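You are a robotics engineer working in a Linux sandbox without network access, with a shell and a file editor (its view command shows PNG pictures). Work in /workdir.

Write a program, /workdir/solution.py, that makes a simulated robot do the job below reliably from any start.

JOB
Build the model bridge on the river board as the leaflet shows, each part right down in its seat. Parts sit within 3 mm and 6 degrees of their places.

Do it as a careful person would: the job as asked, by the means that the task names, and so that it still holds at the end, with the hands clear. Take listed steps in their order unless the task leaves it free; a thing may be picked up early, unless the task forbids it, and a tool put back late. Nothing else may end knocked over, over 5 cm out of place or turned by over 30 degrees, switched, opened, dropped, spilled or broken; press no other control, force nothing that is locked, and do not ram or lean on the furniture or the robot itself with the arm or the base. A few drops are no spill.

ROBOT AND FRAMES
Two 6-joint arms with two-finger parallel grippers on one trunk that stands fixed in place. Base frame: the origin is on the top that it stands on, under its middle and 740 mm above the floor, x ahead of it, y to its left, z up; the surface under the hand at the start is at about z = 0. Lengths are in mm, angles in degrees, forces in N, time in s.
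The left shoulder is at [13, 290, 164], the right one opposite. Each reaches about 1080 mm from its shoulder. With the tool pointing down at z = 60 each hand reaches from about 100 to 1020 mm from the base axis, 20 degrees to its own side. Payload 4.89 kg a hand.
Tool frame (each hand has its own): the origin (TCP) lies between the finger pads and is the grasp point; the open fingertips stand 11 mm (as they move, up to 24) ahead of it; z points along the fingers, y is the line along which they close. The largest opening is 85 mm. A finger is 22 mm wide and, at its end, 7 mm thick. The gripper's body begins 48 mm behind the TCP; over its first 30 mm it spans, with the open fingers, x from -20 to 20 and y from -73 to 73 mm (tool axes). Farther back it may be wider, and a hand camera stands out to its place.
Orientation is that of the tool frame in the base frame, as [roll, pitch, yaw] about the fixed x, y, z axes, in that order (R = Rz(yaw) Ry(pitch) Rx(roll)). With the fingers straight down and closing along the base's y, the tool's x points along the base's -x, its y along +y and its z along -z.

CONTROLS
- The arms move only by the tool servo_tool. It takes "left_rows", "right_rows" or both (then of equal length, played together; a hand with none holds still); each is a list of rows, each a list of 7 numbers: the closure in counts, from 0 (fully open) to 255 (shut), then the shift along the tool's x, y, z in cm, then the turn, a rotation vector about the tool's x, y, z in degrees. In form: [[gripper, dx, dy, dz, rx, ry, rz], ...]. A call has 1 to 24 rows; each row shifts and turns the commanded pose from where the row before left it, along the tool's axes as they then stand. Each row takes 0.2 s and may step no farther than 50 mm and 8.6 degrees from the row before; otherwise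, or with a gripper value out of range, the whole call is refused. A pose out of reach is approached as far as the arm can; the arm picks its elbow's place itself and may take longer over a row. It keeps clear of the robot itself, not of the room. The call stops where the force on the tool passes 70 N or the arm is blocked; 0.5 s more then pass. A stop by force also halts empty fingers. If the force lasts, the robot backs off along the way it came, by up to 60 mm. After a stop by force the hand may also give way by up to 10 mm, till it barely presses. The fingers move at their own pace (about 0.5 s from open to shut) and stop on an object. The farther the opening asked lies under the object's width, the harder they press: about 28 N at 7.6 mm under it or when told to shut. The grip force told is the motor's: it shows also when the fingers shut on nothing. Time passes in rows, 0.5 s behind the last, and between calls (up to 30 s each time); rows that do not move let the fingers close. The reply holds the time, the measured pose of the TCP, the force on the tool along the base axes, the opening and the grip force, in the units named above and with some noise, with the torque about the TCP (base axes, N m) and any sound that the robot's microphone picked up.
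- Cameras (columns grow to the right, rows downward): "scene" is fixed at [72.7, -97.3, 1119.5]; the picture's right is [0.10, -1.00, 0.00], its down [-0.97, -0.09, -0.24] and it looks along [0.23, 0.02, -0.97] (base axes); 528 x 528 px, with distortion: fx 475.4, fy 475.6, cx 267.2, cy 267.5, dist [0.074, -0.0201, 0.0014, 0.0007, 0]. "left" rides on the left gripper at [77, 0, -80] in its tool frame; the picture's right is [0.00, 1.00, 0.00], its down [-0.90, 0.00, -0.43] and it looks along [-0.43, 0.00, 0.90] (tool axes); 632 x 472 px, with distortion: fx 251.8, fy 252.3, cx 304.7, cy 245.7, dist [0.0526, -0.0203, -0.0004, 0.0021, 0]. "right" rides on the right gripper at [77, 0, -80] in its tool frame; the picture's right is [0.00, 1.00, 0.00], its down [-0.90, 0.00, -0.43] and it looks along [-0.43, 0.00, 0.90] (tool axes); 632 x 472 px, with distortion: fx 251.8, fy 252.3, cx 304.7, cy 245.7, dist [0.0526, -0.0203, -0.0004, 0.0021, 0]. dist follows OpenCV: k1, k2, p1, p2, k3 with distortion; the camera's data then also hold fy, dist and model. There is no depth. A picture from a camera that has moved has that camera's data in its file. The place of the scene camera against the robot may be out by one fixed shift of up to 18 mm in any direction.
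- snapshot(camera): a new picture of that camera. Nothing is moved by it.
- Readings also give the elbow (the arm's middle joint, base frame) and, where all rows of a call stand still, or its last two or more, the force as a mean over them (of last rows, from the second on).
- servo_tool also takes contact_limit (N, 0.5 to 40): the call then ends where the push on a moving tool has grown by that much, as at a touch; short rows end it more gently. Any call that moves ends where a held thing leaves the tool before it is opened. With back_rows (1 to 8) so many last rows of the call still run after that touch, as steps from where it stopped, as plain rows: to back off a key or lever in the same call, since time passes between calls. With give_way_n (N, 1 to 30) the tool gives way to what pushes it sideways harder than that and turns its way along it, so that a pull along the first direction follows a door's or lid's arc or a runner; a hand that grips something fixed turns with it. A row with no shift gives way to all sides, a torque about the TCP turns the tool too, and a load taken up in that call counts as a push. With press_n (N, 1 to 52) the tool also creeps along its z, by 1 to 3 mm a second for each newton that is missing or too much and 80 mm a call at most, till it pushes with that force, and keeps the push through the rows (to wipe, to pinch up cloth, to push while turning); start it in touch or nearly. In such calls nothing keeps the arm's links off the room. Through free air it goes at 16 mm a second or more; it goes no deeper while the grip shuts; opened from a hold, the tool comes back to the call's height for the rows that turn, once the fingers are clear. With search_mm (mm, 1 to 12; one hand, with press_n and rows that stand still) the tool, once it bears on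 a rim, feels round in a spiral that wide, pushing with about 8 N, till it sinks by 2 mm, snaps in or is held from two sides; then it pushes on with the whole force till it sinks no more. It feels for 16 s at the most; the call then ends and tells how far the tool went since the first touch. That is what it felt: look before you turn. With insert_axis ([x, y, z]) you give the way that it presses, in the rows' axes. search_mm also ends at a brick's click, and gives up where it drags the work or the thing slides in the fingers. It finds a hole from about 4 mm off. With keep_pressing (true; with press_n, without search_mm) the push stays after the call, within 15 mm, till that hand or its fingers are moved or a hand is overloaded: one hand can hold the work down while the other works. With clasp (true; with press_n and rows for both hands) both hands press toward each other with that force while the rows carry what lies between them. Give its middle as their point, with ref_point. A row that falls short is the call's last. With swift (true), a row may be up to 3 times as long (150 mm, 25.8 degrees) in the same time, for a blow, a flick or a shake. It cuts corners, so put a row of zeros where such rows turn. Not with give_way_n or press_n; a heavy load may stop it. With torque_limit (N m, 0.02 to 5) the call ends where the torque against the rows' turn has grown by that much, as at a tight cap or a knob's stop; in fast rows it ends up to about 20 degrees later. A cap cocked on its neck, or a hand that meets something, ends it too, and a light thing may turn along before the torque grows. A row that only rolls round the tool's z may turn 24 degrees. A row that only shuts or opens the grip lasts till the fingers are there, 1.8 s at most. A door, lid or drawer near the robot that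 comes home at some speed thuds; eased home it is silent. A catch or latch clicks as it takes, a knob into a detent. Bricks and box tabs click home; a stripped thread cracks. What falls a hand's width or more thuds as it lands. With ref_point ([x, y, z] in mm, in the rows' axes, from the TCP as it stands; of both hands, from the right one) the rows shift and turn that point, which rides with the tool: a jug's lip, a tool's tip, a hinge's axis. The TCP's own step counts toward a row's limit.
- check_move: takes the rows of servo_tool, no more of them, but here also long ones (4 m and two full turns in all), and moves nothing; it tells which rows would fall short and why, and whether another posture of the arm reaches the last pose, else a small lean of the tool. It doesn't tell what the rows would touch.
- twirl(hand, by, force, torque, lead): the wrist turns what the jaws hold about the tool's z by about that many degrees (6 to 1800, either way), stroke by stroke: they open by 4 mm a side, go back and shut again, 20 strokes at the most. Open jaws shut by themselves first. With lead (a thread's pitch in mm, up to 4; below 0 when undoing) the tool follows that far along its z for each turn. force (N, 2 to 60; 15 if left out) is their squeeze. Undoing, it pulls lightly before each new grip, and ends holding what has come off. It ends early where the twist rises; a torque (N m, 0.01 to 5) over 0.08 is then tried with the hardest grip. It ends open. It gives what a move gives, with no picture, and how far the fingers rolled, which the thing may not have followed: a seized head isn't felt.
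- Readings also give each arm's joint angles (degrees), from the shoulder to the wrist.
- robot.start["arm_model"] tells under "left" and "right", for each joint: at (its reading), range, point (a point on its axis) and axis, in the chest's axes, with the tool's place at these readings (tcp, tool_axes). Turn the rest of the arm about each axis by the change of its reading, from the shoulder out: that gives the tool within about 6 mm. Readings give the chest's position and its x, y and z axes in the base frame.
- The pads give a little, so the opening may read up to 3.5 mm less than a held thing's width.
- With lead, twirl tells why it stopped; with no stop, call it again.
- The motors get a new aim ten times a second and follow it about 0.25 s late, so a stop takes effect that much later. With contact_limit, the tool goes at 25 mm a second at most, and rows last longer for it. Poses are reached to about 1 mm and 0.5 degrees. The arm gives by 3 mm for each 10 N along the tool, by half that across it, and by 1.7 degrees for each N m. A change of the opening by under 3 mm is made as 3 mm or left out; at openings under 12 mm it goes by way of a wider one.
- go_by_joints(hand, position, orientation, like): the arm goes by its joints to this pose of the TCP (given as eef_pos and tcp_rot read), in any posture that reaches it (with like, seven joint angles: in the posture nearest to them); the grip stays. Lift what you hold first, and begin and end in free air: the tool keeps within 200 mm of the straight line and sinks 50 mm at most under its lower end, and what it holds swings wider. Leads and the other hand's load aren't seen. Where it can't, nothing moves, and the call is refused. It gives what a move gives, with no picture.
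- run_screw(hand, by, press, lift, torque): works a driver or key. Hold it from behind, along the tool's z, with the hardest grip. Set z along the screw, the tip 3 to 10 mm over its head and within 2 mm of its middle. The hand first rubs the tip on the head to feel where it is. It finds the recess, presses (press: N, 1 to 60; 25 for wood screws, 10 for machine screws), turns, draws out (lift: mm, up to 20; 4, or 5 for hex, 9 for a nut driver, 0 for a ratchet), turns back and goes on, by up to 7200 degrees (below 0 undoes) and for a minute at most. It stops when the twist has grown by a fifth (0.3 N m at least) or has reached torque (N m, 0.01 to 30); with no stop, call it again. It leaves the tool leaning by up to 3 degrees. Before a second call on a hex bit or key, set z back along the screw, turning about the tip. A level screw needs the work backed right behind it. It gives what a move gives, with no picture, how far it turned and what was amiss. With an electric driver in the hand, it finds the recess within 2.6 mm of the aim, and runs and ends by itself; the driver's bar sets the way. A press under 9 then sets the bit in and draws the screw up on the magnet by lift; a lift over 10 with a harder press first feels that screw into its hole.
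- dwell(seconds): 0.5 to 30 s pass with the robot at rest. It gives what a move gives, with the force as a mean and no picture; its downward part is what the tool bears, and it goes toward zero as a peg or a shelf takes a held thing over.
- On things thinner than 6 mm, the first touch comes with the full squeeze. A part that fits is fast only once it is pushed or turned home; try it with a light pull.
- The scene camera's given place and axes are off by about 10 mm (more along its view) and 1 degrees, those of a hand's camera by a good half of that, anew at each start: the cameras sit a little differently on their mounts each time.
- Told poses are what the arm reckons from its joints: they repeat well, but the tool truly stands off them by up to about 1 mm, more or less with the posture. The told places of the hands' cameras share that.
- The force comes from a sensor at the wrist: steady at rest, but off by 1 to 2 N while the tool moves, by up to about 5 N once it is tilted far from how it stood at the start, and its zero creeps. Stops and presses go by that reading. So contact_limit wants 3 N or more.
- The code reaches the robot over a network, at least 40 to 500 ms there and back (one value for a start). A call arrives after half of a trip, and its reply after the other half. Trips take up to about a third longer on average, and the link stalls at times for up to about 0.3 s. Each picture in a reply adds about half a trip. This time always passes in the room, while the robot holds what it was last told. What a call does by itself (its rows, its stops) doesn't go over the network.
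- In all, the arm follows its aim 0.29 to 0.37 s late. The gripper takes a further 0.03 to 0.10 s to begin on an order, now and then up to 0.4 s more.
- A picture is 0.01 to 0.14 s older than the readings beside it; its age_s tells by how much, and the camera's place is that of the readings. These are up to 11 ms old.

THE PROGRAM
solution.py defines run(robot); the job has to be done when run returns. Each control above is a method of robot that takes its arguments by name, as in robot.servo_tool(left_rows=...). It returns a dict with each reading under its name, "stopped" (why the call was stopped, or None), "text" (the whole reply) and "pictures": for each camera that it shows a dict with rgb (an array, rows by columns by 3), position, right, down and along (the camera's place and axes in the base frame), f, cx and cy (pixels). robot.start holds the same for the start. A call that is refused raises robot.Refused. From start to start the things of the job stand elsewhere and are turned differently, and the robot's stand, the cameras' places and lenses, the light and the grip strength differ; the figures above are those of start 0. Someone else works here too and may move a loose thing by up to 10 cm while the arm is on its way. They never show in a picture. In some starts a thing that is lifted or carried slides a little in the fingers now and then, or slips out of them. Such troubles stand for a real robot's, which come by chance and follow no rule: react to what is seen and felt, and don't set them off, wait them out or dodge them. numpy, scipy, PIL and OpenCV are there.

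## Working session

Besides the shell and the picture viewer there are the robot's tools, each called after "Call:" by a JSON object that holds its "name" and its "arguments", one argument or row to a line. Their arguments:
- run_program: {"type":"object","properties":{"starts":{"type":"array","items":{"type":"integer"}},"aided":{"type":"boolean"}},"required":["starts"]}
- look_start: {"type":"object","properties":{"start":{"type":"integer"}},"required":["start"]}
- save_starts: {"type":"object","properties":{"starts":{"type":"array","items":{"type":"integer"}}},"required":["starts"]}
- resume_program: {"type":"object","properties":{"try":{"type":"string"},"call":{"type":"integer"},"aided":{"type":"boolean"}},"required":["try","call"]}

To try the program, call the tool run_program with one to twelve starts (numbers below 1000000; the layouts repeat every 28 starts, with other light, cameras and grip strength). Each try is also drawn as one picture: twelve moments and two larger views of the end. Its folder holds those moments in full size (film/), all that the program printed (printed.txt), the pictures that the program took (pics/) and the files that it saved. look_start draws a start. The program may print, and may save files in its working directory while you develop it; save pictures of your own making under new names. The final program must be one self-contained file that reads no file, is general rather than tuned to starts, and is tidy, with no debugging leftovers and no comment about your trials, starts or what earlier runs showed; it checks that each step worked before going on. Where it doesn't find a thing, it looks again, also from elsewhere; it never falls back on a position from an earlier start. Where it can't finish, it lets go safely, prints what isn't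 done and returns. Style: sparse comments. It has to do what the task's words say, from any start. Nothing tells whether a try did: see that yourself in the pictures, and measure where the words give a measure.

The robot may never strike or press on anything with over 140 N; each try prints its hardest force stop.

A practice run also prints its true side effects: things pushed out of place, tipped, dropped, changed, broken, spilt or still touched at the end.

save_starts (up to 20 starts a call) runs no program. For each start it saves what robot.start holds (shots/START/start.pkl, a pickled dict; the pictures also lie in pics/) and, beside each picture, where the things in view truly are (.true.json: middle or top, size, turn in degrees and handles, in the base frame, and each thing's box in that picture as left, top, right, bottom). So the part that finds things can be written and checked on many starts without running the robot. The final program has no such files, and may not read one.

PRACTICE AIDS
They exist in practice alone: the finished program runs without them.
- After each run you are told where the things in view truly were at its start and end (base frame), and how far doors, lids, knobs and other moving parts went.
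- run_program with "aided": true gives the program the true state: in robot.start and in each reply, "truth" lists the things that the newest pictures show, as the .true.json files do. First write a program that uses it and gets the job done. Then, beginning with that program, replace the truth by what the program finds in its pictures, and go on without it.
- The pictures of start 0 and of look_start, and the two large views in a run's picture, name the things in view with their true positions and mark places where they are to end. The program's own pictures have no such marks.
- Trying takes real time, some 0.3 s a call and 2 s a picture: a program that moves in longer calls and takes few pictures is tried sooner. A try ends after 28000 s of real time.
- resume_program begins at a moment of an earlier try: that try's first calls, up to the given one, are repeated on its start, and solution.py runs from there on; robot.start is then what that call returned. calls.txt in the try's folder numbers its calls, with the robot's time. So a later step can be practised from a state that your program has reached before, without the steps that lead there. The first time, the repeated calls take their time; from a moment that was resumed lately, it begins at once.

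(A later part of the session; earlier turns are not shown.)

```bash
cd /workdir && cat src/g_room.py
```

```text
# ---------------------------------------------------------------- knowing the room

CELLS = box_points(np.arange(-160, 681, 40), np.arange(-960, 961, 40), (0,))
SIGHT = 520.0


class Thing:
    """What stands and moves as one: a loose part, the holder with its trusses, the board with what is built.

    level: the height that it lies square on; with None it is propped up, and views are those that showed how."""

    def __init__(self, shape, T, level=0.0, views=()):
        self.shape, self.T, self.level, self.views = shape, T, level, list(views)

    def resting(self):
        return self.shape.laid(self.T, self.level)


class Part:
    """One member of a thing."""

    def __init__(self, thing, index=0):
        self.thing, self.index, self.shape = thing, index, thing.shape.members[index][0]

    @property
    def T(self):
        return self.thing.T @ self.thing.shape.members[self.index][1]

    @property
    def middle(self):
        return apply(self.T, self.shape.middle)


class Clutter:
    """Coloured things that are no part of the kit, carved out of space by the views in which bare table shows."""
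    STEP = np.array([12.0, 12.0, 24.0])
    points = np.array([[0.0, -960.0, 4.0], [696.0, 960.0, 148.0]])

    def __init__(self):
        self.voxels = np.stack(np.meshgrid(*map(np.arange, self.points[0], self.points[1] + 1, self.STEP), indexing="ij"), -1)
        self.suspect, self.empty = np.zeros((2, *self.voxels.shape[:3]), bool)
        self.empty[..., -2:] = True
        self.tinted = np.zeros(self.voxels.shape[:2], bool)
        self.gaps = np.full(self.empty.shape, 99.0)

    def carve(self, view, unexplained, screened, parts):
        """Colour next to a part may be just its glow on the table, so clutter needs a footing farther off."""
        for body in parts:
            self.tinted |= body.distance(self.voxels[:, :, 0]) < 30
        foreign = ((np.linalg.norm(view.chroma, axis=2) > 0.17) & (view.light > -1.2) & unexplained).astype(np.uint8)
        foreign = cv2.dilate(cv2.morphologyEx(foreign, cv2.MORPH_OPEN, np.ones((5, 5))), np.ones((9, 9)))
        uv, depth = view.project(self.voxels)
        seen = (depth > 50) & (depth < 600) & (sample(view.free * ~screened, uv) > 0.99)
        hit = sample(foreign, uv) > 0
        self.suspect |= seen & hit
        self.empty |= seen & ~hit
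        filled = self.suspect & ~self.empty
        filled &= ndimage.binary_dilation(ndimage.binary_opening(filled[..., 0] & ~self.tinted, np.ones((2, 2))), iterations=5)[..., None]
        self.gaps = ndimage.distance_transform_edt(~filled, self.STEP) - 8 if filled.any() else self.gaps * 0 + 99

    def distance(self, points):
        inside = np.clip(points, *self.points)
        gaps = ndimage.map_coordinates(self.gaps, np.moveaxis((inside - self.points[0]) / self.STEP, -1, 0), order=1, mode="nearest")
        return gaps + np.linalg.norm(points - inside, axis=-1)


def bodies(things):
    return [body for thing in things for body in moved(thing.shape.bodies, thing.T)]


def solids(things):
    return [solid for thing in things for solid in moved(thing.shape.solids, thing.T)]


def outline(view, pieces):
    mask = np.zeros(view.free.shape, np.uint8)
    for piece in pieces:
        view.cover(mask, piece.points, 1)
    return cv2.dilate(mask, np.ones((7, 7))) > 0


def convincing(fit, support=0.46):
    """Edges and colours have to agree; glare may wash the colours out, and then the edges must be the clearer."""
    return (fit is not None and fit.seen > 0.6 and fit.colour > 0.1 and fit.support > support
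            and fit.support + 0.5 * min(fit.colour, 0.65) > 0.68)


def rough_board_fit(view, guess, least):
    """The board's pose as a camera sees it that may sit well off its told place."""
    fit = Fit([view], BOARD, guess, (10, 10, 10, 1, 1, 3), search=(12, 12, 0, 0, 0, 2))
    fit = Fit([view], BOARD, fit.T, (10, 10, 10, 1, 1, 3), search=(4, 4, 14, 0, 0, 0))
    fit = Fit([view], BOARD, fit.T, (20, 20, 20, 3, 3, 3), search=(4, 4, 4, 0, 0, 0))
    return fit if fit.support > 0.6 and fit.count > least else None


def lookouts(hand, camera):
    """High poses of a hand that don't swing the shoulder out ahead, and which cells of the table each of them shows."""
    poses = np.array([tool(x, -SIDE[hand] * y, 325, yaw, tilt) for x, y, yaw, tilt in itertools.product(
        (0, 130, 260, 390), range(0, 781, 130), range(-120, 181, 60), (0, 20))])
    posture = Posture(hand, poses)
    good, shown = (posture.slack() > 10) & (-SIDE[hand] * posture.pan < 70), []
    for T, a, b in zip(poses[good] @ camera, posture.a[good], posture.b[good]):
        x, y, z = apply(inv(T), CELLS).T
        seen = (np.abs(x) < 1.05 * z) & (y > -0.85 * z) & (y < np.maximum(0.15 * z, np.abs(x) - 0.3 * z))
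        seen &= np.sqrt(x * x + y * y + z * z) < SIGHT
        gaps = segment_gap(T[:3, 3], CELLS[seen, None], np.r_[a[:5], MAST[0]], np.r_[b[:5], MAST[1]])
        seen[seen] = (gaps > np.r_[LINK_RADII[:5], MAST[2]] + 20).all(1)
        shown.append(seen)
    return poses[good], np.array(shown, np.float32)


class Room:
    """What is known to stand where."""

    def __init__(self):
        self.site, self.built, self.things, self.rack = None, [], [], RACK
        self.clutter, self.ground = Clutter(), []

    def everything(self):
        return self.things + [self.site] * (self.site is not None)

    def others(self, thing):
        return [t for t in self.everything() if t is not thing]

    def leaflets(self):
        return [t for t in self.things if t.shape is LEAFLET]

    def parts(self, *shapes):
        return [Part(t, i) for t in self.things for i, (member, _) in enumerate(t.shape.members) if member in shapes]

    def open_seats(self, shape):
        return [seat for seat in SEATS[shape] if not any(seat is T for _, T in self.built)]

    def step(self):
        """The shape of the leaflet's first step that is not done yet."""
        return next((shape for shape in SEATS if self.open_seats(shape)), None)

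    def missing(self, *shapes):
        return any(len(self.parts(shape)) < len(self.open_seats(shape)) for shape in shapes)

    def back(self):
        """Where the wall behind the leaflet begins, if that has been found."""
        return min((t.T[0, 3] + 115 for t in self.leaflets() if abs(t.T[1, 3] - self.site.T[1, 3]) < 350), default=None)

    def obstacles(self, but=None):
        """Solids to keep clear of, but for one part; until the leaflet is found, all the space where it might stand."""
        x, back = self.site.T[0, 3] if self.site else 0.0, self.back()
        walls = [(back, 2000)] if back else [(max(570, x + 330), 2000), (max(350, x + 130), 270)]
        found = [TABLE] + [block((near, 2000), (-2000, 2000), (0, height), "any") for near, height in walls]
        for thing in self.everything():
            for i, (member, T) in enumerate(thing.shape.members):
                if not but or (thing, i) != (but.thing, but.index):
                    found += moved(member.bodies, thing.T @ T)
        return found

    def add(self, thing):
        self.things.append(thing)
        self.ground += list(apply(thing.T, thing.shape.hull.points))

    def remove(self, part):
        self.things.remove(part.thing)
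        rest = [member for i, member in enumerate(part.thing.shape.members) if i != part.index]
        if rest:
            self.rack = joined("rack", rest)
            self.add(Thing(self.rack, part.thing.T))

    def set_built(self, built):
        self.built, self.site.shape = built, joined("bridge", [(BOARD, pose())] + built, 360)


class Scout:
    """Looks round with the hand cameras and keeps the knowledge of the room up to date."""

    def __init__(self, robot, room, arms):
        self.robot, self.room, self.arms = robot, room, arms
        self.told = {h: inv(arms.measured(h)) @ told_place(robot.start["pictures"][h]) for h in HANDS}
        self.mounts, self.tints = {h: np.eye(4) for h in HANDS}, {h: [] for h in HANDS}
        self.lookouts = {h: lookouts(h, self.told[h]) for h in HANDS}
        self.looks, self.sightings, self.recent = np.zeros(len(CELLS)), [], []

    def hands(self):
        """The hands of which it is known how their cameras sit."""
        return [h for h in HANDS if sum(sighting[0] == h for sighting in self.sightings) >= 3]

    def look(self, hand):
        picture = self.robot.snapshot(camera=hand)["pictures"][hand]
        T, links = self.arms.measured(hand), list(zip(*MAST))
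        for h in HANDS:
            posture = Posture(h, self.arms.measured(h))
            links += list(zip(posture.a[0], posture.b[0], LINK_RADII))[:5 if h == hand else None]
        gripper = [Solid(apply(T, piece)) for piece in gripper_pieces(self.arms.gap(hand))]
        view = View(picture, T @ self.told[hand], self.mounts[hand], self.tints[hand], gripper, links)
        view.hand, view.tool = hand, T
        REC.view(view)  # dev
        return view

    def survey_look(self, hand):
        view = self.look(hand)
        self.recent = self.recent[-13:] + [view]
        uv, depth = view.project(CELLS)
        rays = CELLS - view.T[:3, 3]
        clear = cast(view.T[:3, 3], rays, bodies(t for t in self.room.everything() if t.shape.size[2] > 60))[0] > 0.97
        inside = sample(cv2.erode(view.free, np.ones((41, 41)), borderValue=0), uv) > 0.99
        self.looks += inside & clear & (depth > 0) & (np.linalg.norm(rays, axis=1) < SIGHT)
        return view

    def look_further(self, focus, width):
        """Takes a picture from where most can be seen of what has been seen least."""
        want = np.exp(-(np.linalg.norm(CELLS[:, :2] - focus[:2], axis=1) / width) ** 2) * 0.3 ** self.looks
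        want[CELLS[:, 0] > (self.room.back() or 570)] = 0
        options = []
        for hand in HANDS:
            poses, shown = self.lookouts[hand]
            way = np.linalg.norm(poses[:, :3] - self.arms.aim[hand][:3], axis=1) @ [100, 100, 0, 1]
            options += [(cells @ want / (1 + d / 1500), hand, T, cells) for d, T, cells in zip(way, poses, shown)]
        obstacles = self.room.obstacles()
        options = (o for o in sorted(options, key=lambda o: -o[0]) if descent_room(o[2], 85, obstacles) > 20)
        for _, hand, T, cells in itertools.islice(options, 12):
            self.looks += 0.5 * cells
            if self.arms.travel(hand, T):
                trace("lookout", hand, T[:3, 3], heading(T) + 180)  # dev
                return self.survey_look(hand)
        raise Setback("there is no way to a place to look from")

    def look_at(self, hand, places, z, yaw):
        """A picture of one of these places from about this height and heading, if the hand can get there."""
        obstacles = self.room.obstacles()
        poses = (pose(*place[:2], z, yaw + turn) @ tool(77 - (z + 80) * np.tan(np.radians(10 + tilt)), 0, 0, 0, tilt)
                 for turn, place, tilt in itertools.product((0, 25, -25), places, (0, 15)))
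        poses = (T for T in poses if Posture(hand, T).slack()[0] > 8 and descent_room(T, 85, obstacles) > 20)
        if any(self.arms.travel(hand, T) for T in itertools.islice(poses, 3)):
            return self.survey_look(hand)

    def looks_round(self, place, heights):
        """Pictures of a place from several sides, with the nearer hand first."""
        hands = sorted(self.hands(), key=lambda h: np.linalg.norm(place - SHOULDER[h]))
        for z, hand, turn in itertools.product(heights, hands, (0, 70, -70, 130, -130)):
            x, y, _ = place - SHOULDER[hand]
            view = self.look_at(hand, [place], z, np.degrees(np.arctan2(y, x)) + turn)
            if view:
                yield view

    def sight_board(self, view):
        """Adds a view of the bare board to those that tell how the cameras sit."""
        room = self.room
        fit = room.site and rough_board_fit(view, room.site.T, 130)
        if not fit:
            seeds = template(BOARD).seeds(view, view.free > 0)[:3]
            fits = (rough_board_fit(view, T, 190) for seed in seeds for T in template(BOARD).guesses([view], seed))
            fit = next(filter(None, fits), None)
            if not fit:
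                trace("no board")  # dev
                return False
            self.sightings, room.site = [], Thing(BOARD, fit.T)
        self.sightings.append((view.hand, view.told, inv(view.T) @ fit.T, fit.covariance))
        mounts, room.site.T = calibrate(self.sightings, room.site.resting())
        self.mounts.update(mounts)
        for v in self.recent:
            v.T = v.told @ self.mounts[v.hand]
        trace("board", view.hand, fit.count, fit.support, room.site.T[:2, 3], heading(room.site.T), untwist(mounts[view.hand]))  # dev
        return True

    def study_board(self, hand):
        """Looks at the board from several heights and sides."""
        good = 0
        for z, yaw in ((280, 0), (200, 90), (135, 0), (135, -60), (200, -90), (160, 45), (240, -45)):
            board = self.room.site.T
            places = apply(board, box_points((0, 70, -70, 140, -140), (0,), (0,)))
            view = good < 4 and self.look_at(hand, places, z, wrap(heading(board) + 90, 180) + SIDE[hand] * yaw)
            good += bool(view and self.sight_board(view))

    def unexplained(self, view, colour=None):
        """The part of a view that shows no known thing, or none of this colour."""
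        known = self.room.everything()
        pieces = [s for s in solids(known) if s.colour in (colour, "any")] + bodies(self.room.leaflets()) if colour else bodies(known)
        return ~outline(view, pieces) & (view.free > 0)

    def backdrop(self, thing=None):
        return solids(t for t in self.room.others(thing) if t.shape is not LEAFLET)

    def find_leaflets(self, view):
        for seed in template(LEAFLET).seeds(view, self.unexplained(view))[:3]:
            if not any(np.linalg.norm(seed[:2] - t.T[:2, 3]) < 230 for t in self.room.leaflets()):
                views = [v for v in self.recent if sample(v.free, v.project(seed[None])[0])[0] > 0.5][-5:] or [view]
                fit = template(LEAFLET).find(views, seed, np.arange(-15, 16, 5.0))
                if fit and fit.support > 0.45 and fit.colour > 0.3:
                    trace("leaflet", fit.T[:2, 3], fit.support, fit.colour, fit.seen)  # dev
                    self.room.things.append(Thing(LEAFLET, fit.T))

    def in_plain_sight(self, view, thing):
        points = apply(thing.T, (thing.shape.hull.points + thing.shape.middle) / 2)
        uv, depth = view.project(points)
        rays = points - view.T[:3, 3]
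        hidden = cast(view.T[:3, 3], rays, bodies(self.room.others(thing)))[0] < 1
        return ((sample(view.free, uv) > 0.5) & (depth > 30) & ~hidden).mean() > 0.7 and np.linalg.norm(rays[0]) < SIGHT

    def confirm(self, view, thing):
        """Measures a thing's place anew; tells whether it is still about there."""
        shape, around = thing.shape, self.backdrop(thing)
        if thing.level is None:
            fit = template(shape).refit(thing.views + [view], thing.T, around)
        else:
            up, turn = thing.T[2, :3], min(5, 500 / shape.size.max())
            fit = Fit([view], shape, thing.resting(), by_axis(up, 0.7, 5, 4, 0.25), around, by_axis(up, 0, 4, turn, 0))
        there = convincing(template(shape).judged([view], fit), 0.35)
        if not there and thing.level == 0 and lean(thing.T) < 10:
            trace("doubt", shape.name, fit.support, fit.colour, fit.seen, fit.count)  # dev
            fit = template(shape).find([view], thing.T[:3, 3])
            there = convincing(fit)
        if there:
            trace("confirm", shape.name, fit.support, fit.colour, fit.seen, fit.count, untwist(inv(thing.T) @ fit.T))  # dev
            thing.T = fit.T
        return there

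    def locate(self, view, part):
        """Measures a part's place anew, or drops it if it is gone; a truss may have been pushed along its slot."""
        room, thing, members = self.room, part.thing, list(part.thing.shape.members)
        if not self.confirm(view, thing):
            room.things.remove(thing)
        elif len(members) > 1:
            around = self.backdrop(thing) + moved(joined("rest", members[:part.index] + members[part.index + 1:]).solids, thing.T)
            fit = strongest(Fit([view], TRUSS, T, (6, 0.7, 0.5, 0.7, 0.3, 0.4), around, (6, 0, 0, 0, 0, 0)) for T in TRUSS.slides(part.T, 0.36))
            trace(" slot", fit.support, fit.count, untwist(inv(part.T) @ fit.T))  # dev
            if fit.support < 0.5:
                room.remove(part)
            elif TRUSS.apart(fit.T, part.T) > 3:
                members[part.index] = TRUSS, inv(thing.T) @ fit.T
                thing.shape = room.rack = joined("rack", members)

    def digest(self, view, but=None):
        """Drops the things that a view shows to be gone, and adds the upright ones that are new in it, but for one shape."""
        room = self.room
        for thing in list(room.things):
            if thing.shape is not LEAFLET and self.in_plain_sight(view, thing):
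                colour = template(thing.shape).agreement([view], thing.T)[0]
                if colour < 0.3 and not self.confirm(view, thing) and colour < 0.15:
                    trace("gone", thing.shape.name, thing.T[:2, 3], colour)  # dev
                    room.things.remove(thing)
        racks = [room.rack] * (room.missing(TRUSS) and all(t.shape is not room.rack for t in room.things))
        for shape in racks + [shape for shape in (DECK, RAMP, BEAM, PIER) if room.open_seats(shape) and shape is not but]:
            for seed in template(shape).seeds(view, self.unexplained(view)):
                fit = template(shape).find([view], seed)
                if convincing(fit) and clearance(fit.T, np.r_[shape.cloud, [shape.middle]], room.obstacles()) > -3:
                    trace("found", shape.name, fit.T[:2, 3], heading(fit.T), fit.support, fit.colour, fit.seen)  # dev
                    room.add(Thing(shape, fit.T))

    def carve(self, view):
        room = self.room
        room.clutter.carve(view, self.unexplained(view), outline(view, bodies(room.leaflets())), bodies(room.parts(*SEATS)))

    def take_in(self, view):
        self.digest(view)
        self.carve(view)

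    def explore(self):
        """Finds the board, learns from it how the cameras sit, and looks round for the parts."""
        room = self.room
        for hand in HANDS:
            self.arms.rise(hand, 325)
        if not any(self.sight_board(self.look_further(np.array([220.0, 0.0]), 500)) for _ in range(12)):
            raise Setback("the river board was not found")
        for _ in range(4):
            self.find_leaflets(self.recent[-1])
            if room.back():
                break
            self.look_further(room.site.T[:3, 3] + [280, 0, 0], 200)
        for hand in HANDS:
            self.study_board(hand)
        if not self.hands():
            raise Setback("the river board was not seen well enough")
        room.things = []
        for action, view in itertools.product((self.find_leaflets, self.digest, self.carve), self.recent):
            action(view)
        for _ in range(10):
            if room.missing(*SEATS):
                view = self.look_further(room.site.T[:3, 3], 450)
                self.find_leaflets(view)
                self.take_in(view)

    def examine(self, shape, view, seed):
        """Looks closely at a patch of colour; if it is a part of this shape, whichever way up, that is added."""
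        room, views = self.room, [view, *itertools.islice(self.looks_round(seed, (180, 250)), 3)]
        guesses = template(shape).tumbled_guesses(views, view.T[:3, 3], seed) + template(shape).guesses(views, seed)
        guesses += [T for T in room.site.T @ np.array(room.open_seats(shape)) if np.linalg.norm((T[:3, 3] - seed)[:2]) < 120]
        fit = template(shape).find_tumbled(views, guesses, self.backdrop())
        if fit: trace("examined", shape.name, seed, len(views), fit.support, fit.colour, fit.seen, untwist(fit.T))  # dev
        if convincing(fit) and all(np.linalg.norm(apply(fit.T, shape.middle) - part.middle) > 12 for part in room.parts(shape)):
            level = next((z for z in (0.0, BOARD.size[2]) if shape.apart(fit.T, shape.laid(fit.T, z)) < 3), None)
            room.add(Thing(shape, fit.T, level, views[1:] if level is None else ()))

    def hunt(self, shape, place):
        """Looks for missing parts of a shape, first closely round a place and then ever more widely."""
        self.looks[:], tried = 0, []
        wider = (self.look_further(place, width) for width in (150, 200, 300, 300, 450, 450, 450, 600))
        for view in itertools.chain(itertools.islice(self.looks_round(place, (260,)), 2), wider):
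            self.digest(view, shape)
            colours = [COLOURS[template(shape).main]] + ["wood"] * (shape in (DECK, RAMP))
            seeds = [seed for colour in colours for seed in template(shape).seeds(view, self.unexplained(view, colour), colour)]
            seeds = (seed for seed in sorted(seeds, key=lambda seed: np.linalg.norm(seed - place))
                     if all(np.linalg.norm(seed - old) > 35 for old in tried))
            for seed in itertools.islice(seeds, 2):
                if self.room.missing(shape):
                    tried.append(seed)
                    self.examine(shape, view, seed)
            if not self.room.missing(shape):
                return

    def find_board_again(self, hand):
        """Looks from higher up for the board, which has been moved."""
        site, load = self.room.site, self.arms.load[hand]
        self.arms.rise(hand, 300)
        view = self.look(hand)
        if load:
            view.hide(moved(load.shape.solids, view.tool @ load.T))
        fit = template(site.shape).find([view], site.T[:3, 3], heading(site.T) + np.arange(-45, 46, 5.0))
        if fit and fit.support > 0.5:
            site.T = fit.T
        return view
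```

```bash
cd /workdir && cat src/d_vision.py; cat rp.py devtail.py
```

```text
# ---------------------------------------------------------------- seeing

# Log colour ratios (red to green, both to blue), measured from the table's.
CHROMA = {"table": (0.0, 0.0), "stone": (-0.01, 0.07), "road": (-0.10, -0.15), "paper": (-0.06, -0.07),
          "white": (-0.06, -0.05), "wood": (0.11, 0.30), "green": (-0.43, 0.26), "blue": (-0.45, -0.55),
          "red": (0.85, 0.45), "yellow": (0.16, 1.10), "any": (0.0, 0.0)}
# Where each colour's pixels lie: across and along the drift of the light's colour, and in brightness.
WINDOWS = {"stone": ((-0.12, -0.09, -0.038, -0.018), (-0.04, 0.0, 0.18, 0.26)),
           "road": ((-0.07, -0.04, 0.03, 0.06), (-0.35, -0.25, -0.1, -0.05), (-2.0, -1.5, 0.25, 0.45)),
           "paper": ((-0.09, -0.06, -0.012, 0.005), (-0.2, -0.14, -0.02, 0.02), (-0.1, 0.15, 3, 4)),
           "wood": ((-0.22, -0.16, -0.03, 0.01), (0.13, 0.2, 0.5, 0.62)),
           "green": ((-0.9, -0.75, -0.42, -0.28), (0.0, 0.12, 0.4, 0.52)),
           "blue": ((-0.35, -0.25, 0.02, 0.08), (-1.2, -0.9, -0.3, -0.15)),
           "red": ((0.3, 0.45, 1.2, 1.5), (0.1, 0.25, 0.9, 1.2)),
           "yellow": ((-1.5, -1.2, -0.28, -0.19), (0.38, 0.5, 2.2, 2.6))}
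COLOURS = list(CHROMA)
CHROMAS = np.array(list(CHROMA.values()))
VIVID = [COLOURS.index(c) for c in ("road", "green", "blue", "red", "yellow")]


def sample(image, uv):
    flat = uv.reshape(-1, 2).astype(np.float32)
    rows = np.resize(flat, (len(flat) // 1024 + 1, 1024, 2))
    values = cv2.remap(image, rows, None, cv2.INTER_LINEAR, borderMode=cv2.BORDER_CONSTANT)
    return values.reshape(-1, *image.shape[2:])[:len(flat)].reshape(uv.shape[:-1] + image.shape[2:])


def cast(eye, rays, solids):
    """For each ray the depth, colour, face normal and index of the first solid that it meets."""
    depth, colour = np.full(len(rays), np.inf), np.zeros(len(rays), int)
    normal, index = np.zeros((len(rays), 3)), np.full(len(rays), -1)
    ways = unit(rays)
    for i, solid in enumerate(solids):
        middle = solid.points.mean(0) - eye
        spare = middle @ middle - ((solid.points - middle - eye) ** 2).sum(1).max()
        near = np.flatnonzero(ways @ middle > (np.sqrt(spare) if spare > 0 else -np.inf))
        if len(near):
            t, face = solid.meet(eye, rays[near])
            first = t < depth[near]
            hit = near[first]
            depth[hit], colour[hit], index[hit] = t[first], COLOURS.index(solid.colour), i
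            normal[hit] = UP if solid.round else solid.planes[face[first], :3]
    return depth, colour, normal, index


def told_place(picture):
    T = np.eye(4)
    T[:3, :3] = Rotation.from_matrix(np.column_stack([picture[k] for k in ("right", "down", "along")])).as_matrix()
    T[:3, 3] = picture["position"]
    return T


class Camera:
    """A pinhole at a pose, with the parts of the picture that the robot leaves free."""

    def __init__(self, picture, T):
        self.focal, self.centre = np.array([picture["f"], picture["fy"]]), np.array([picture["cx"], picture["cy"]])
        self.size, self.T = np.array(picture["rgb"].shape[1::-1]), T

    def project(self, points):
        local = (points - self.T[:3, 3]) @ self.T[:3, :3]
        return local[..., :2] / np.maximum(local[..., 2:], 5.0) * self.focal + self.centre, local[..., 2]

    def rays(self, uv):
        return np.c_[(uv - self.centre) / self.focal, np.ones(len(uv))] @ self.T[:3, :3].T

    def on_level(self, uv, z):
        rays = self.rays(uv)
        return self.T[:3, 3] + rays * ((z - self.T[2, 3]) / np.minimum(rays[:, 2], -0.05))[:, None]

    def cover(self, mask, points, value):
        depth = self.project(points)[1] - 8
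        front, back = points[depth > 0], points[depth <= 0]
        if len(front):
            share = depth[depth > 0, None] / (depth[depth > 0, None] - depth[depth <= 0])
            cut = front[:, None] + share[..., None] * (back - front[:, None])
            uv = self.project(np.r_[front, cut.reshape(-1, 3)])[0]
            cv2.fillConvexPoly(mask, cv2.convexHull(uv.round().astype(np.int32)), value)


class View(Camera):
    """One picture, straightened and prepared for finding colours and edges."""

    def __init__(self, picture, told, mount, tints, gripper, links):
        super().__init__(picture, told @ mount)
        self.told = told
        K = np.array([[self.focal[0], 0, self.centre[0]], [0, self.focal[1], self.centre[1]], [0, 0, 1]])
        maps = cv2.initUndistortRectifyMap(K, np.array(picture["dist"], float), None, K, tuple(self.size), cv2.CV_32FC1)
        self.rgb = cv2.remap(picture["rgb"], *maps, cv2.INTER_CUBIC, borderMode=cv2.BORDER_REPLICATE)
        free = cv2.remap(np.ones(self.rgb.shape[:2], np.uint8), *maps, cv2.INTER_NEAREST)
        ball = unit(box_points((-1, 0, 1), (-1, 0, 1), (-1, 0, 1)))
        for a, b, radius in links:
            self.cover(free, np.vstack([a + (b - a) * t + (radius + 4) * ball for t in (0, 0.25, 0.5, 0.75, 1)]), 0)
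        self.room = cv2.erode(free, np.ones((5, 5)), borderValue=0).astype(np.float32)
        for solid in gripper:
            self.cover(free, solid.points, 0)
        self.free = cv2.erode(free, np.ones((13, 13)), borderValue=1) * self.room
        self.gripper = gripper

        sharp = cv2.GaussianBlur(self.rgb.astype(np.float32), (0, 0), 0.6)
        self.scale = cv2.GaussianBlur(sharp.mean(2), (0, 0), 3.0) + 25
        self.slopes = [cv2.Sobel(sharp, cv2.CV_32F, i, 1 - i, scale=1 / 8) for i in (1, 0)]
        logs = np.log(cv2.GaussianBlur(sharp, (0, 0), 0.8) + 4)
        chroma = np.dstack([logs[..., 0] - logs[..., 1], logs[..., :2].mean(2) - logs[..., 2]])
        self.light = logs.mean(2)

        # The table's tint is the commonest one in front of the robot; the camera's earlier pictures have a say too.
        u, v = box_points(np.arange(0, self.size[0], 5), np.arange(0, self.size[1], 5), (0,)).astype(int).T[:2]
        x, y, _ = self.on_level(np.c_[u, v], 0).T
        table = (self.free[v, u] > 0) & (x > -60) & (x < 450) & (np.abs(y) < 520)
        bins = np.arange(-0.2, 0.45, 0.01)
        counts = ndimage.gaussian_filter(np.histogram2d(*chroma[v, u][table].T, bins=(bins, bins))[0], 2)
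        if table.mean() > 0.2 or not tints:
            tints.append(bins[np.array(np.unravel_index(counts.argmax(), counts.shape))] + 0.005)
        self.grey = np.median(tints, 0).astype(np.float32)
        alike = (self.free[v, u] > 0) & (np.abs(chroma[v, u] - self.grey).max(1) < 0.04)
        if alike.mean() > 0.05:
            self.grey = np.median(chroma[v, u][alike], 0)
        self.chroma = chroma - self.grey
        self.light -= np.median(self.light[v, u][alike]) if alike.any() else 4.8

    def hide(self, solids):
        """Leaves out the part of the picture that a held thing covers."""
        mask = np.ones(self.free.shape, np.uint8)
        for solid in solids:
            self.cover(mask, solid.points, 0)
        self.free = self.free * cv2.erode(mask, np.ones((9, 9)), borderValue=1)

    def likeness(self):
        """For each colour, how much each pixel looks like it."""
        a, b = cv2.split(cv2.GaussianBlur(self.chroma, (0, 0), 0.7))
        maps = np.zeros((len(COLOURS), *a.shape), np.float16)
        for name, windows in WINDOWS.items():
            shares = [np.interp(v, w, (0, 1, 1, 0)) for v, w in zip((a - 0.65 * b, b, self.light), windows)]
            maps[COLOURS.index(name)] = np.min(shares, 0)
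        return maps


class Edges:
    """The bits of a shape's edges that ought to show in a view, and what the picture holds across each."""

    def __init__(self, view, shape, T, others, reach, held=False):
        points = apply(T, shape.points)
        uv, depth = view.project(points)
        along = view.project(points + shape.tangents @ T[:3, :3].T)[0] - uv
        normal = unit(along)[:, ::-1] * [1, -1]
        keep = (depth > 25) & (np.linalg.norm(along, axis=1) * depth > 0.3 * view.focal[0])
        keep = np.flatnonzero(keep & (sample(view.room if held else view.free, uv) > 0.99))
        uv, depth, normal = uv[keep], depth[keep], normal[keep]
        solids = [s.moved(T) for s in shape.solids] + others + (view.gripper if held else [])
        rays = view.rays(np.vstack([uv - 1.4 * normal, uv, uv + 1.4 * normal]))
        met, colour, face, index = (v.reshape(3, len(uv), *v.shape[1:]) for v in cast(view.T[:3, 3], rays, solids))
        own = (index >= 0) & (index < len(shape.solids))
        shown = (met[1] > depth - 0.8) & (own[0] | own[2]) & ~(~own & (met < depth - 1.5)).any(0)
        shown &= ~(own & (colour == COLOURS.index("any")))[::2].any(0)
        crease = (colour[0] == colour[2]) & own[0] & own[2]
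        shown &= ~crease | (dot(face[0], face[2]) < 0.8)
        keep, uv, depth, normal = keep[shown], uv[shown], depth[shown], normal[shown]
        self.uv, self.normal, self.count = uv, normal, len(uv)
        self.weight = shape.weights[keep] * np.where(crease[shown], 0.6, 1.0) * np.where(points[keep, 2] < 3, 0.4, 1.0)
        self.outward = (own[0] * 1.0 - own[2])[shown]

        pull = np.c_[normal * view.focal, -dot(normal, uv - view.centre)] / depth[:, None] @ view.T[:3, :3].T @ T[:3, :3]
        self.jacobian = np.c_[pull, np.radians(np.cross(shape.points[keep], pull))]
        self.reach = reach
        across = uv[:, None] + np.arange(-reach - 2, reach + 3)[:, None] * normal[:, None]
        (gx, gy), (nx, ny) = (sample(g, across) for g in view.slopes), normal.T[:, :, None, None]
        steep, sideways = gx * nx + gy * ny, gx * ny - gy * nx
        colour, own = colour[::2, shown], own[::2, shown]
        contrast = CHROMAS[colour[1]] - CHROMAS[colour[0]]
        size = np.linalg.norm(contrast, axis=1)[:, None]

        # Next to a strong colour, a mix of the channels that is blind to the other side ignores its shading too.
        a, b = (CHROMAS[colour] + view.grey).transpose(2, 0, 1)
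        tints = unit(np.exp(np.stack([a / 2, -a / 2, -b], -1)))
        vivid = (own & np.isin(colour, VIVID)).astype(float)
        sign = (vivid[1] - vivid[0])[:, None] * (size > 0.35)
        mix = sign * (np.where(sign > 0, tints[1], tints[0]) - dot(*tints)[:, None] * np.where(sign > 0, tints[0], tints[1]))
        slope, sideways = (np.where(sign != 0, dot(g, unit(mix)[:, None]), np.sqrt((g * g).mean(-1))) for g in (steep, sideways))
        rounded = (colour == COLOURS.index("stone")).all(0)
        slope[rounded] = 1.4 * ndimage.gaussian_filter1d(slope[rounded], 1.3)
        faint = np.where(sign != 0, 0.012 + 0.04 * np.linalg.norm(mix, axis=1)[:, None], 0.016)
        strength = (np.maximum(slope - 0.7 * np.abs(sideways), 0) / (sample(view.scale, across) + 1e-3))[:, 2:-2] ** 2
        chroma = sample(view.chroma, across)
        share = dot(chroma[:, 4:] - chroma[:, :-4], contrast[:, None]) / (size ** 2 + 1e-9)
        doubt = np.clip(1 - size / 0.25, 0.05, 1)
        before, middle, after = slope[:, 1:-3], slope[:, 2:-2], slope[:, 3:-1]
        peak = (middle > before) & (middle >= after) & (sample(view.room, across)[:, 2:-2] > 0.99)
        self.response = peak * strength / (strength + faint ** 2) * (doubt + (1 - doubt) * np.clip(share / 0.35, 0, 1))
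        offset = 0.5 * (before - after) / np.minimum(before - 2 * middle + after, -1e-6)
        self.place = np.arange(-reach, reach + 1) + np.clip(offset, -0.5, 0.5)

    def votes(self, changes, blur):
        """How well the picture bears out each of these small changes of the pose."""
        table = cv2.GaussianBlur(self.response * self.weight[:, None], (2 * int(3 * blur) + 1, 1), blur) * blur * 2.5
        table = np.pad(np.minimum(table, 1), ((0, 0), (1, 1))).astype(np.float32)
        at = np.clip((changes @ self.jacobian.T + self.reach + 1.5).astype(int), 0, 2 * self.reach + 2)
        return table[np.arange(self.count), at].sum(1)

    def matches(self, change, width):
        expected = self.jacobian @ change[:6] + self.outward * change[6]
        score = self.response * np.exp(-0.5 * ((self.place - expected[:, None]) / width) ** 2)
        best = np.arange(self.count), score.argmax(1)
        return self.place[best], score[best] * self.weight


class Fit:
    """A shape's pose, drawn onto the edges in some views.

    spread: how far the guess may be off along and about the shape's axes; search: how far to scan for it."""

    def __init__(self, views, shape, guess, spread, others=(), search=(0, 0, 0, 0, 0, 0), held=False):
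        self.T, self.shape, others = guess, shape, list(others)
        search = np.array(search, float)
        for span in (search, search / 3) if search.any() else ():
            edges = [Edges(v, shape, self.T, others, 24, held) for v in views]
            jacobian = np.vstack([e.jacobian for e in edges])
            if len(jacobian) < 12:
                break
            pixels = span * np.sqrt((jacobian ** 2).mean(0))
            blur = max(1.0, pixels.max() / 9)
            steps = [np.linspace(-s, s, 2 * int(np.ceil(p / blur)) + 1) for s, p in zip(span, pixels)]
            changes = np.stack(np.meshgrid(*steps), -1).reshape(-1, 6).astype(np.float32)
            votes = sum(e.votes(changes, blur) for e in edges if e.count)
            self.T = self.T @ twist(changes[(votes * (1 - 0.03 * ((changes / (search + 1e-9)) ** 2).sum(1))).argmax()])
        # A seventh unknown lets the whole outline seem a little fatter or thinner than it is.
        prior = np.diag(1 / np.r_[spread, 0.25] ** 2)
        for widths in ((2.0, 1.5, 1.2, 1.0), (1.2, 0.9, 0.7, 0.7)):
            self.edges = [Edges(v, shape, self.T, others, 5, held) for v in views]
            jacobian, change = np.vstack([np.c_[e.jacobian, e.outward] for e in self.edges]), np.zeros(7)
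            for width in widths:
                place, weight = map(np.concatenate, zip(*(e.matches(change, width) for e in self.edges)))
                trust = weight / (0.3 ** 2 * max(1.0, weight.sum() / 40))
                normal = jacobian.T * trust @ jacobian + prior
                change = np.linalg.solve(normal, jacobian.T * trust @ place - prior @ np.r_[untwist(inv(guess) @ self.T), 0])
            self.T = self.T @ twist(change)
        self.count = len(jacobian)
        total = sum(e.weight.sum() for e in self.edges)
        self.support, self.evidence = weight.sum() / max(total, 8), weight.sum() - 0.3 * total
        self.covariance = np.linalg.inv(normal)[:6, :6]
        self.doubt = np.sqrt(np.diag(self.covariance))


def strongest(fits):
    return max(fits, key=lambda fit: fit.evidence)


class Template:
    """A shape as spots of colour within a ring that is free of its main colour, from any side."""

    def __init__(self, shape):
        self.shape, self.known = shape, np.zeros(18 * 16, bool)
        self.points, self.colours = np.zeros((18 * 16, 120, 3), np.float32), np.zeros((18 * 16, 120), int)
        self.stride = float(np.clip(shape.size[:2].min() / 4, 4, 20))
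        spots, colours, area = self.spots(UP)
        shares = np.bincount(colours, minlength=len(COLOURS)) / len(colours)
        self.main = int(np.argmax(shares * np.where(np.array(COLOURS) == "wood", 0.1, 1)))
        self.level, self.area = spots[colours == self.main, 2].mean(), area * shares[self.main]
        self.painted = np.vstack([s.points for s in shape.solids if s.colour == COLOURS[self.main]])

    def spots(self, toward):
        across = np.linalg.svd(toward[None])[2][1:]
        flat = self.shape.hull.points @ across.T
        lattice = np.arange(300)[:, None] * [0.7549, 0.5698] % 1
        eye = 1e5 * toward
        rays = ((flat.min(0) + lattice * np.ptp(flat, axis=0)) @ across - eye) / 1e5
        depth, colour, _, index = cast(eye, rays, self.shape.solids)
        shown = (index >= 0) & np.isin(colour, [COLOURS.index(c) for c in WINDOWS])
        return eye + rays[shown] * depth[shown, None], colour[shown], shown.mean() * np.ptp(flat, axis=0).prod()

    def aspects(self, towards):
        """Spots and their colours as seen from each of these directions."""
        x, y, z = unit(towards).T
        keys = (np.round(np.degrees(np.arctan2(y, x)) / 20) % 18 * 16 + np.round(np.degrees(np.arccos(z)) / 12)).astype(int)
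        for key in np.unique(keys[~self.known[keys]]):
            toward = pose(yaw=20 * (key // 16), pitch=12 * (key % 16))[:3, 2]
            spots, colours, _ = self.spots(toward)
            ways = disc(1, 0, 24)[:, :2] @ np.linalg.svd(toward[None])[2][1:]
            corners = (self.painted[(ways @ self.painted.T).argmax(1)] + self.stride * ways)[np.r_[:24, 0]]
            run = np.r_[0, np.linalg.norm(np.diff(corners, axis=0), axis=1).cumsum()]
            ring = np.column_stack([np.interp(np.linspace(0, run[-1], 40, endpoint=False), run, c) for c in corners.T])
            self.points[key], self.known[key] = np.r_[np.resize(spots, (80, 3)), ring], True
            self.colours[key] = np.r_[np.resize(colours, 80), np.full(40, self.main)]
        return self.points[keys], self.colours[keys]

    def scores(self, views, poses):
        """For each pose: how well the colours agree, and what share of the spots is in sight."""
        turns, places, agreement, seen = poses[:, :3, :3], poses[:, :3, 3], 0, 0
        for view in views:
            points, colours = self.aspects(np.einsum("nji,nj->ni", turns, view.T[:3, 3] - places) - self.shape.middle)
            uv = view.project(points @ turns.transpose(0, 2, 1) + places[:, None])[0]
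            u, v = (np.clip(uv[..., i] + 0.5, 0, view.size[i] - 1).astype(int) for i in (0, 1))
            free = view.free[v, u]
            alike = view.likeness[colours, v, u] * free
            agreement += alike[:, :80].mean(1) - alike[:, 80:].mean(1)
            seen += free[:, :80].mean(1)
        return agreement / np.maximum(seen, 0.6), seen

    def agreement(self, views, T):
        return [float(v[0]) for v in self.scores(views, T[None])]

    def judged(self, views, fit):
        fit.colour, fit.seen = self.agreement(views, fit.T)
        fit.merit = fit.support + 0.5 * fit.colour
        return fit

    def seeds(self, view, unexplained, colour=None):
        """Places of the patches of its main colour that are near enough and of a likely size."""
        mask = ((view.likeness[COLOURS.index(colour) if colour else self.main] > 0.5) & unexplained).astype(np.uint8)
        mask = cv2.morphologyEx(mask, cv2.MORPH_OPEN, np.ones((3, 3)))
        labels = cv2.connectedComponents(cv2.dilate(mask, np.ones((5, 5))))[1]
        found = []
        for i, box in enumerate(ndimage.find_objects(labels), 1):
            v, u = np.nonzero((labels[box] == i) & (mask[box] > 0))
            points = view.on_level(np.c_[u + box[1].start, v + box[0].start], self.level)
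            area = (view.project(points)[1] ** 3).sum() / view.focal.prod() / max(view.T[2, 3] - self.level, 30)
            middle = np.median(points, 0)
            near = np.linalg.norm(middle - view.T[:3, 3]) < 500 + self.shape.size.max()
            if area > 0.15 * self.area and len(u) > 25 and near:
                found.append((abs(np.log(area / self.area)), middle))
        return [middle for _, middle in sorted(found, key=lambda f: f[0])[:6]]

    def guesses(self, views, seed, yaws=None):
        """The few likeliest poses round a seed, upright on the table."""
        turn = float(np.clip(1200 / self.shape.size[:2].max(), 5, 15))
        yaws = np.arange(0, self.shape.period, turn) if yaws is None else yaws

        def scan(middle, reach, stride, yaws):
            steps = stride * np.arange(-int(reach / stride), int(reach / stride) + 1)
            grid = box_points(middle[0] + steps, middle[1] + steps, yaws)
            return grid, self.scores(views, twists(grid * [1, 1, 0], grid * UP))[0]

        grid, score = scan(seed, 0.45 * self.shape.size.max(), 1.5 * self.stride, yaws)
        found, least = [], max(0.3, 0.75 * score.max())
        while len(found) < 3 and score.max() > least:
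            best = grid[score.argmax()]
            alike = np.abs(wrap(grid[:, 2] - best[2], self.shape.period)) < 25
            score[alike & (np.linalg.norm((grid - best)[:, :2], axis=1) < 2.4 * self.stride)] = 0
            near, fine = scan(best, 1.5 * self.stride, self.stride / 2, best[2] + np.arange(-3, 4) * turn / 2)
            x, y, yaw = near[fine.argmax()]
            found.append(pose(x, y, 0, yaw))
        return found

    def find(self, views, seed, yaws=None):
        """The best fit round a seed, upright on the table."""
        search = (self.stride, self.stride, 0, 0, 0, np.clip(900 / self.shape.size.max(), 3, 12))
        fits = [Fit(views, self.shape, T, (10, 10, 1, 0.3, 0.3, 8), search=search) for T in self.guesses(views, seed, yaws)]
        return max((self.judged(views, fit) for fit in fits), key=lambda fit: fit.merit, default=None)

    def tumbled_guesses(self, views, eye, seed):
        """The few likeliest poses of any kind on the line from the eye through a seed, by trial and improvement."""
        rng, n, size, centring = np.random.default_rng(0), 4000, self.shape.size.max(), pose(*-self.shape.middle)
        spins = Rotation.random(n, rng).as_rotvec(degrees=True)
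        spins[::2] = np.array([[0, 0, 0], [90, 0, 0], [-90, 0, 0], [0, 90, 0], [0, -90, 0], [180, 0, 0]])[rng.integers(6, size=n // 2)]
        places = seed + (eye - seed) / (eye - seed)[2] * (2 + rng.exponential(35, (n, 1)) - seed[2])
        poses = twists(places + rng.normal(0, 0.08 * size, (n, 3)) * [1, 1, 0], UP * rng.uniform(0, 360, (n, 1))) @ twists(0 * spins, spins)
        poses = poses[np.argsort(-self.scores(views, poses @ centring)[0])[:48]]
        for step in (1, 1, 0.7, 0.7, 0.5, 0.5, 0.3, 0.3):
            changes = step * rng.normal(0, [0.06 * size] * 3 + [12] * 3, (40, 6)) * (rng.random((40, 6)) < 0.5)
            changes[0] = 0
            trials = poses[:, None] @ twists(changes[:, :3], changes[:, 3:])
            scores = self.scores(views, trials.reshape(-1, 4, 4) @ centring)[0].reshape(len(poses), -1)
            poses = trials[np.arange(len(poses)), scores.argmax(1)]
        found, scores = [], scores.max(1)
        for i in np.argsort(-scores):
            if scores[i] > max(0.3, 0.7 * scores.max()) and all(self.shape.apart(poses[i] @ centring, T) > 0.12 * size for T in found):
                found.append(poses[i] @ centring)
        return found[:5]

    def refit(self, views, T, others):
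        """A fit in all six ways."""
        turn = np.clip(700 / self.shape.size[[[1, 2], [0, 2], [0, 1]]].max(1), 4, 12)
        for search in ((4, 4, 4, 0, 0, 0), (0, 0, 0, *turn), (2, 2, 2, 0, 0, 0)):
            fit = Fit(views, self.shape, T, (5, 5, 5, 8, 8, 8), others, search)
            T = fit.T
        return self.judged(views, fit)

    def find_tumbled(self, views, guesses, others):
        """The best fit of any kind; colours tell little of which way up a part lies, so the best are flipped and slid as well."""
        def flips(T):
            return [T] + [turned(T, 180 * axis, apply(T, self.shape.middle)) for axis in T[:3, :3].T[:1 + 2 * (self.shape.period == 360)]]

        fits = sorted((self.refit(views, T, others) for T in guesses), key=lambda fit: -fit.merit)[:2]
        for flipped in [T for fit in fits for T in flips(fit.T)]:
            slid = strongest(Fit(views, self.shape, T, (5, 5, 5, 8, 8, 8), others, (5, 5, 5, 0, 0, 0)) for T in self.shape.slides(flipped))
            fits.append(self.refit(views, slid.T, others))
        return max((fit for fit in fits if self.shape.lowest(fit.T) > -4), key=lambda fit: fit.merit, default=None)


template = functools.cache(Template)


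def calibrate(sightings, board):
    """The mounts of the cameras and the place of the board that best explain its fits in views from many sides."""
    cameras = sorted({sighting[0] for sighting in sightings})
    terms = []
    for camera, told, seen, covariance in sightings:
        lever = inv(seen)
        sway = np.column_stack([untwist(lever @ twist(v) @ inv(lever)) for v in np.diag([0.35] * 3 + [0.04] * 3)])
        spread = covariance + sway @ sway.T
        terms.append((6 * cameras.index(camera) + 3, told, seen, np.linalg.inv(np.linalg.cholesky(spread))))

    def errors(x):
        place = board @ pose(x[0], x[1], 0, x[2])
        misses = [w @ untwist(inv(told @ twist(x[i:i + 6]) @ seen) @ place) for i, told, seen, w in terms]
        return np.concatenate(misses + [(x[3:].reshape(-1, 6) / [5, 5, 5, 0.6, 0.6, 0.6]).ravel()])

    x = least_squares(errors, np.zeros(3 + 6 * len(cameras)), loss="soft_l1", f_scale=2.0).x
    return {c: twist(x[3 + 6 * i:9 + 6 * i]) for i, c in enumerate(cameras)}, board @ pose(x[0], x[1], 0, x[2])
exec(open('/workdir/load.py').read())
def records(run):
    out=[]
    with open(f'/workdir/runs/{run}/rec.pkl','rb') as f:
        while True:
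            try: out.append(pickle.load(f))
            except EOFError: return out
import time
def trace(*a):
    print(' '.join(f'{x:.2f}' if isinstance(x,(float,np.floating)) else str(np.round(x,1)) if isinstance(x,np.ndarray) else str(x) for x in a))
class Fake:
    Refused=RuntimeError
    def __init__(s,R): s.R=R; s.start=R[0][2]; s.i=0
    def snapshot(s,camera): return s.R[s.i][2]
def state(run,n=None):
    global RESUME
    R=records(run); cks=sorted(int(f.split('_')[-1][:-4]) for f in glob.glob(f'/workdir/runs/{run}/ck_*.pkl'))
    c=max([k for k in cks if n is None or k<=n] or cks[:1]); RESUME=f'/workdir/runs/{run}/ck_{c}.pkl'
    return R,REC.resume(Fake(R))
def viewat(b,i):
    R=b.arms.robot.R; assert R[i][0]=='snapshot',[k for k in range(max(0,i-8),min(len(R),i+8)) if R[k][0]=='snapshot']
    b.arms.robot.i=i; b.arms.reading=next(r[2] for r in R[i::-1] if r[0] in('servo_tool','start','dwell','go_by_joints'))
    return b.scout.look(R[i][1]['camera'])
def draw(v,fits=(),z=2,crop=False,mask=False,gain=1.25):
    im=np.clip(cv2.cvtColor(v.rgb,cv2.COLOR_RGB2BGR).astype(np.float32)*gain,0,255)
    if mask: im[...,0]+=60*(1-v.free)
    im=cv2.resize(np.clip(im,0,255).astype(np.uint8),None,fx=z,fy=z,interpolation=cv2.INTER_CUBIC); al=[]
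    for f in fits:
        e=Edges(v,f.shape,f.T,getattr(f,'others',[]),5,getattr(f,'held',False)); pl,w=e.matches(np.zeros(7),0.7)
        for p,q in zip(e.uv,w/e.weight):
            c=(0,255,0) if q>0.5 else (0,255,255) if q>0.2 else (255,0,255)
            cv2.circle(im,tuple(np.round(((p+0.5)*z-0.5)*8).astype(int)),8,c,-1,cv2.LINE_AA,3)
        al.append(e.uv)
    if crop and sum(map(len,al)):
        al=np.vstack(al)*z; a=np.maximum(al.min(0)-30,0).astype(int); b=(al.max(0)+30).astype(int); im=im[a[1]:b[1],a[0]:b[0]]
    return im
import pickle, os, time
def trace(*a):
    def f(x):
        if isinstance(x,(float,np.floating)): return f'{x:.2f}'
        if isinstance(x,np.ndarray): return '['+' '.join(f'{v:.1f}' for v in x.ravel())+']'
        return str(x)
    with open('trace.txt','a') as fh: fh.write(f'#{REC.n} '+' '.join(map(f,a))+'\n')
class Rec:
    n=0; pics=0
    def wrap(self,robot):
        if type(robot).__name__=='Replay': return robot
        rec=self
        class R:
            Refused=robot.Refused; start=robot.start
            def __getattr__(s,name):
                def call(**kw):
                    rec.n+=1
                    try: r=getattr(robot,name)(**kw)
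                    except robot.Refused as e:
                        rec.save((name,kw,('refused',str(e)))); raise
                    rec.save((name,kw,r))
                    if name=='servo_tool' and r['stopped'] and 'contact_limit' not in kw: trace('STOP',r['stopped'][:150])
                    return r
                return call
        self.save(('start',{},robot.start)); return R()
    def save(self,item):
        with open('rec.pkl','ab') as fh: pickle.dump(item,fh)
    def view(self,v): v.n=self.n
    def note(self,*a):
        with open('notes.pkl','ab') as fh: pickle.dump((self.n,*a),fh)
REC=Rec()
RESUME=None; TRIAL=None
def _known(robot):
    k={n:v for n,v in globals().items() if isinstance(v,(Shape,type)) and getattr(v,'__module__','')==Shape.__module__ or isinstance(v,Shape)}
    for i,(sh,seats) in enumerate(SEATS.items()):
        for j,T in enumerate(seats): k[f'seat{i}_{j}']=T
        for j,g in enumerate(grips(sh)): k[f'grip{i}_{j}']=g
    k['robot']=robot
    return k
def checkpoint(self,b):
    ids={id(v):n for n,v in _known(b.arms.robot).items()}
    class P(pickle.Pickler):
        def persistent_id(s,o): return None if isinstance(o,str) else ids.get(id(o)) or ('view' if isinstance(o,View) else None)
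    with open(f'ck_{self.n}.pkl','wb') as f: P(f).dump(b)
    trace('CHECKPOINT')
def resume(self,robot):
    k=_known(robot)
    class U(pickle.Unpickler):
        def persistent_load(s,n): return k.get(n)
    b=U(open(RESUME,'rb')).load(); b.scout.recent=[]; b.arms.link_room=14.0; b.__dict__.setdefault("shaken",False); b.arms.refused=[]; b.planner.failures=[f for f in b.planner.failures if len(f)==2]
    for t in b.room.things: t.views=[]
    if not hasattr(b.room.clutter,'tinted'): b.room.clutter.tinted=np.zeros(b.room.clutter.voxels.shape[:2],bool)
    return b
Rec.checkpoint=checkpoint; Rec.resume=resume
```

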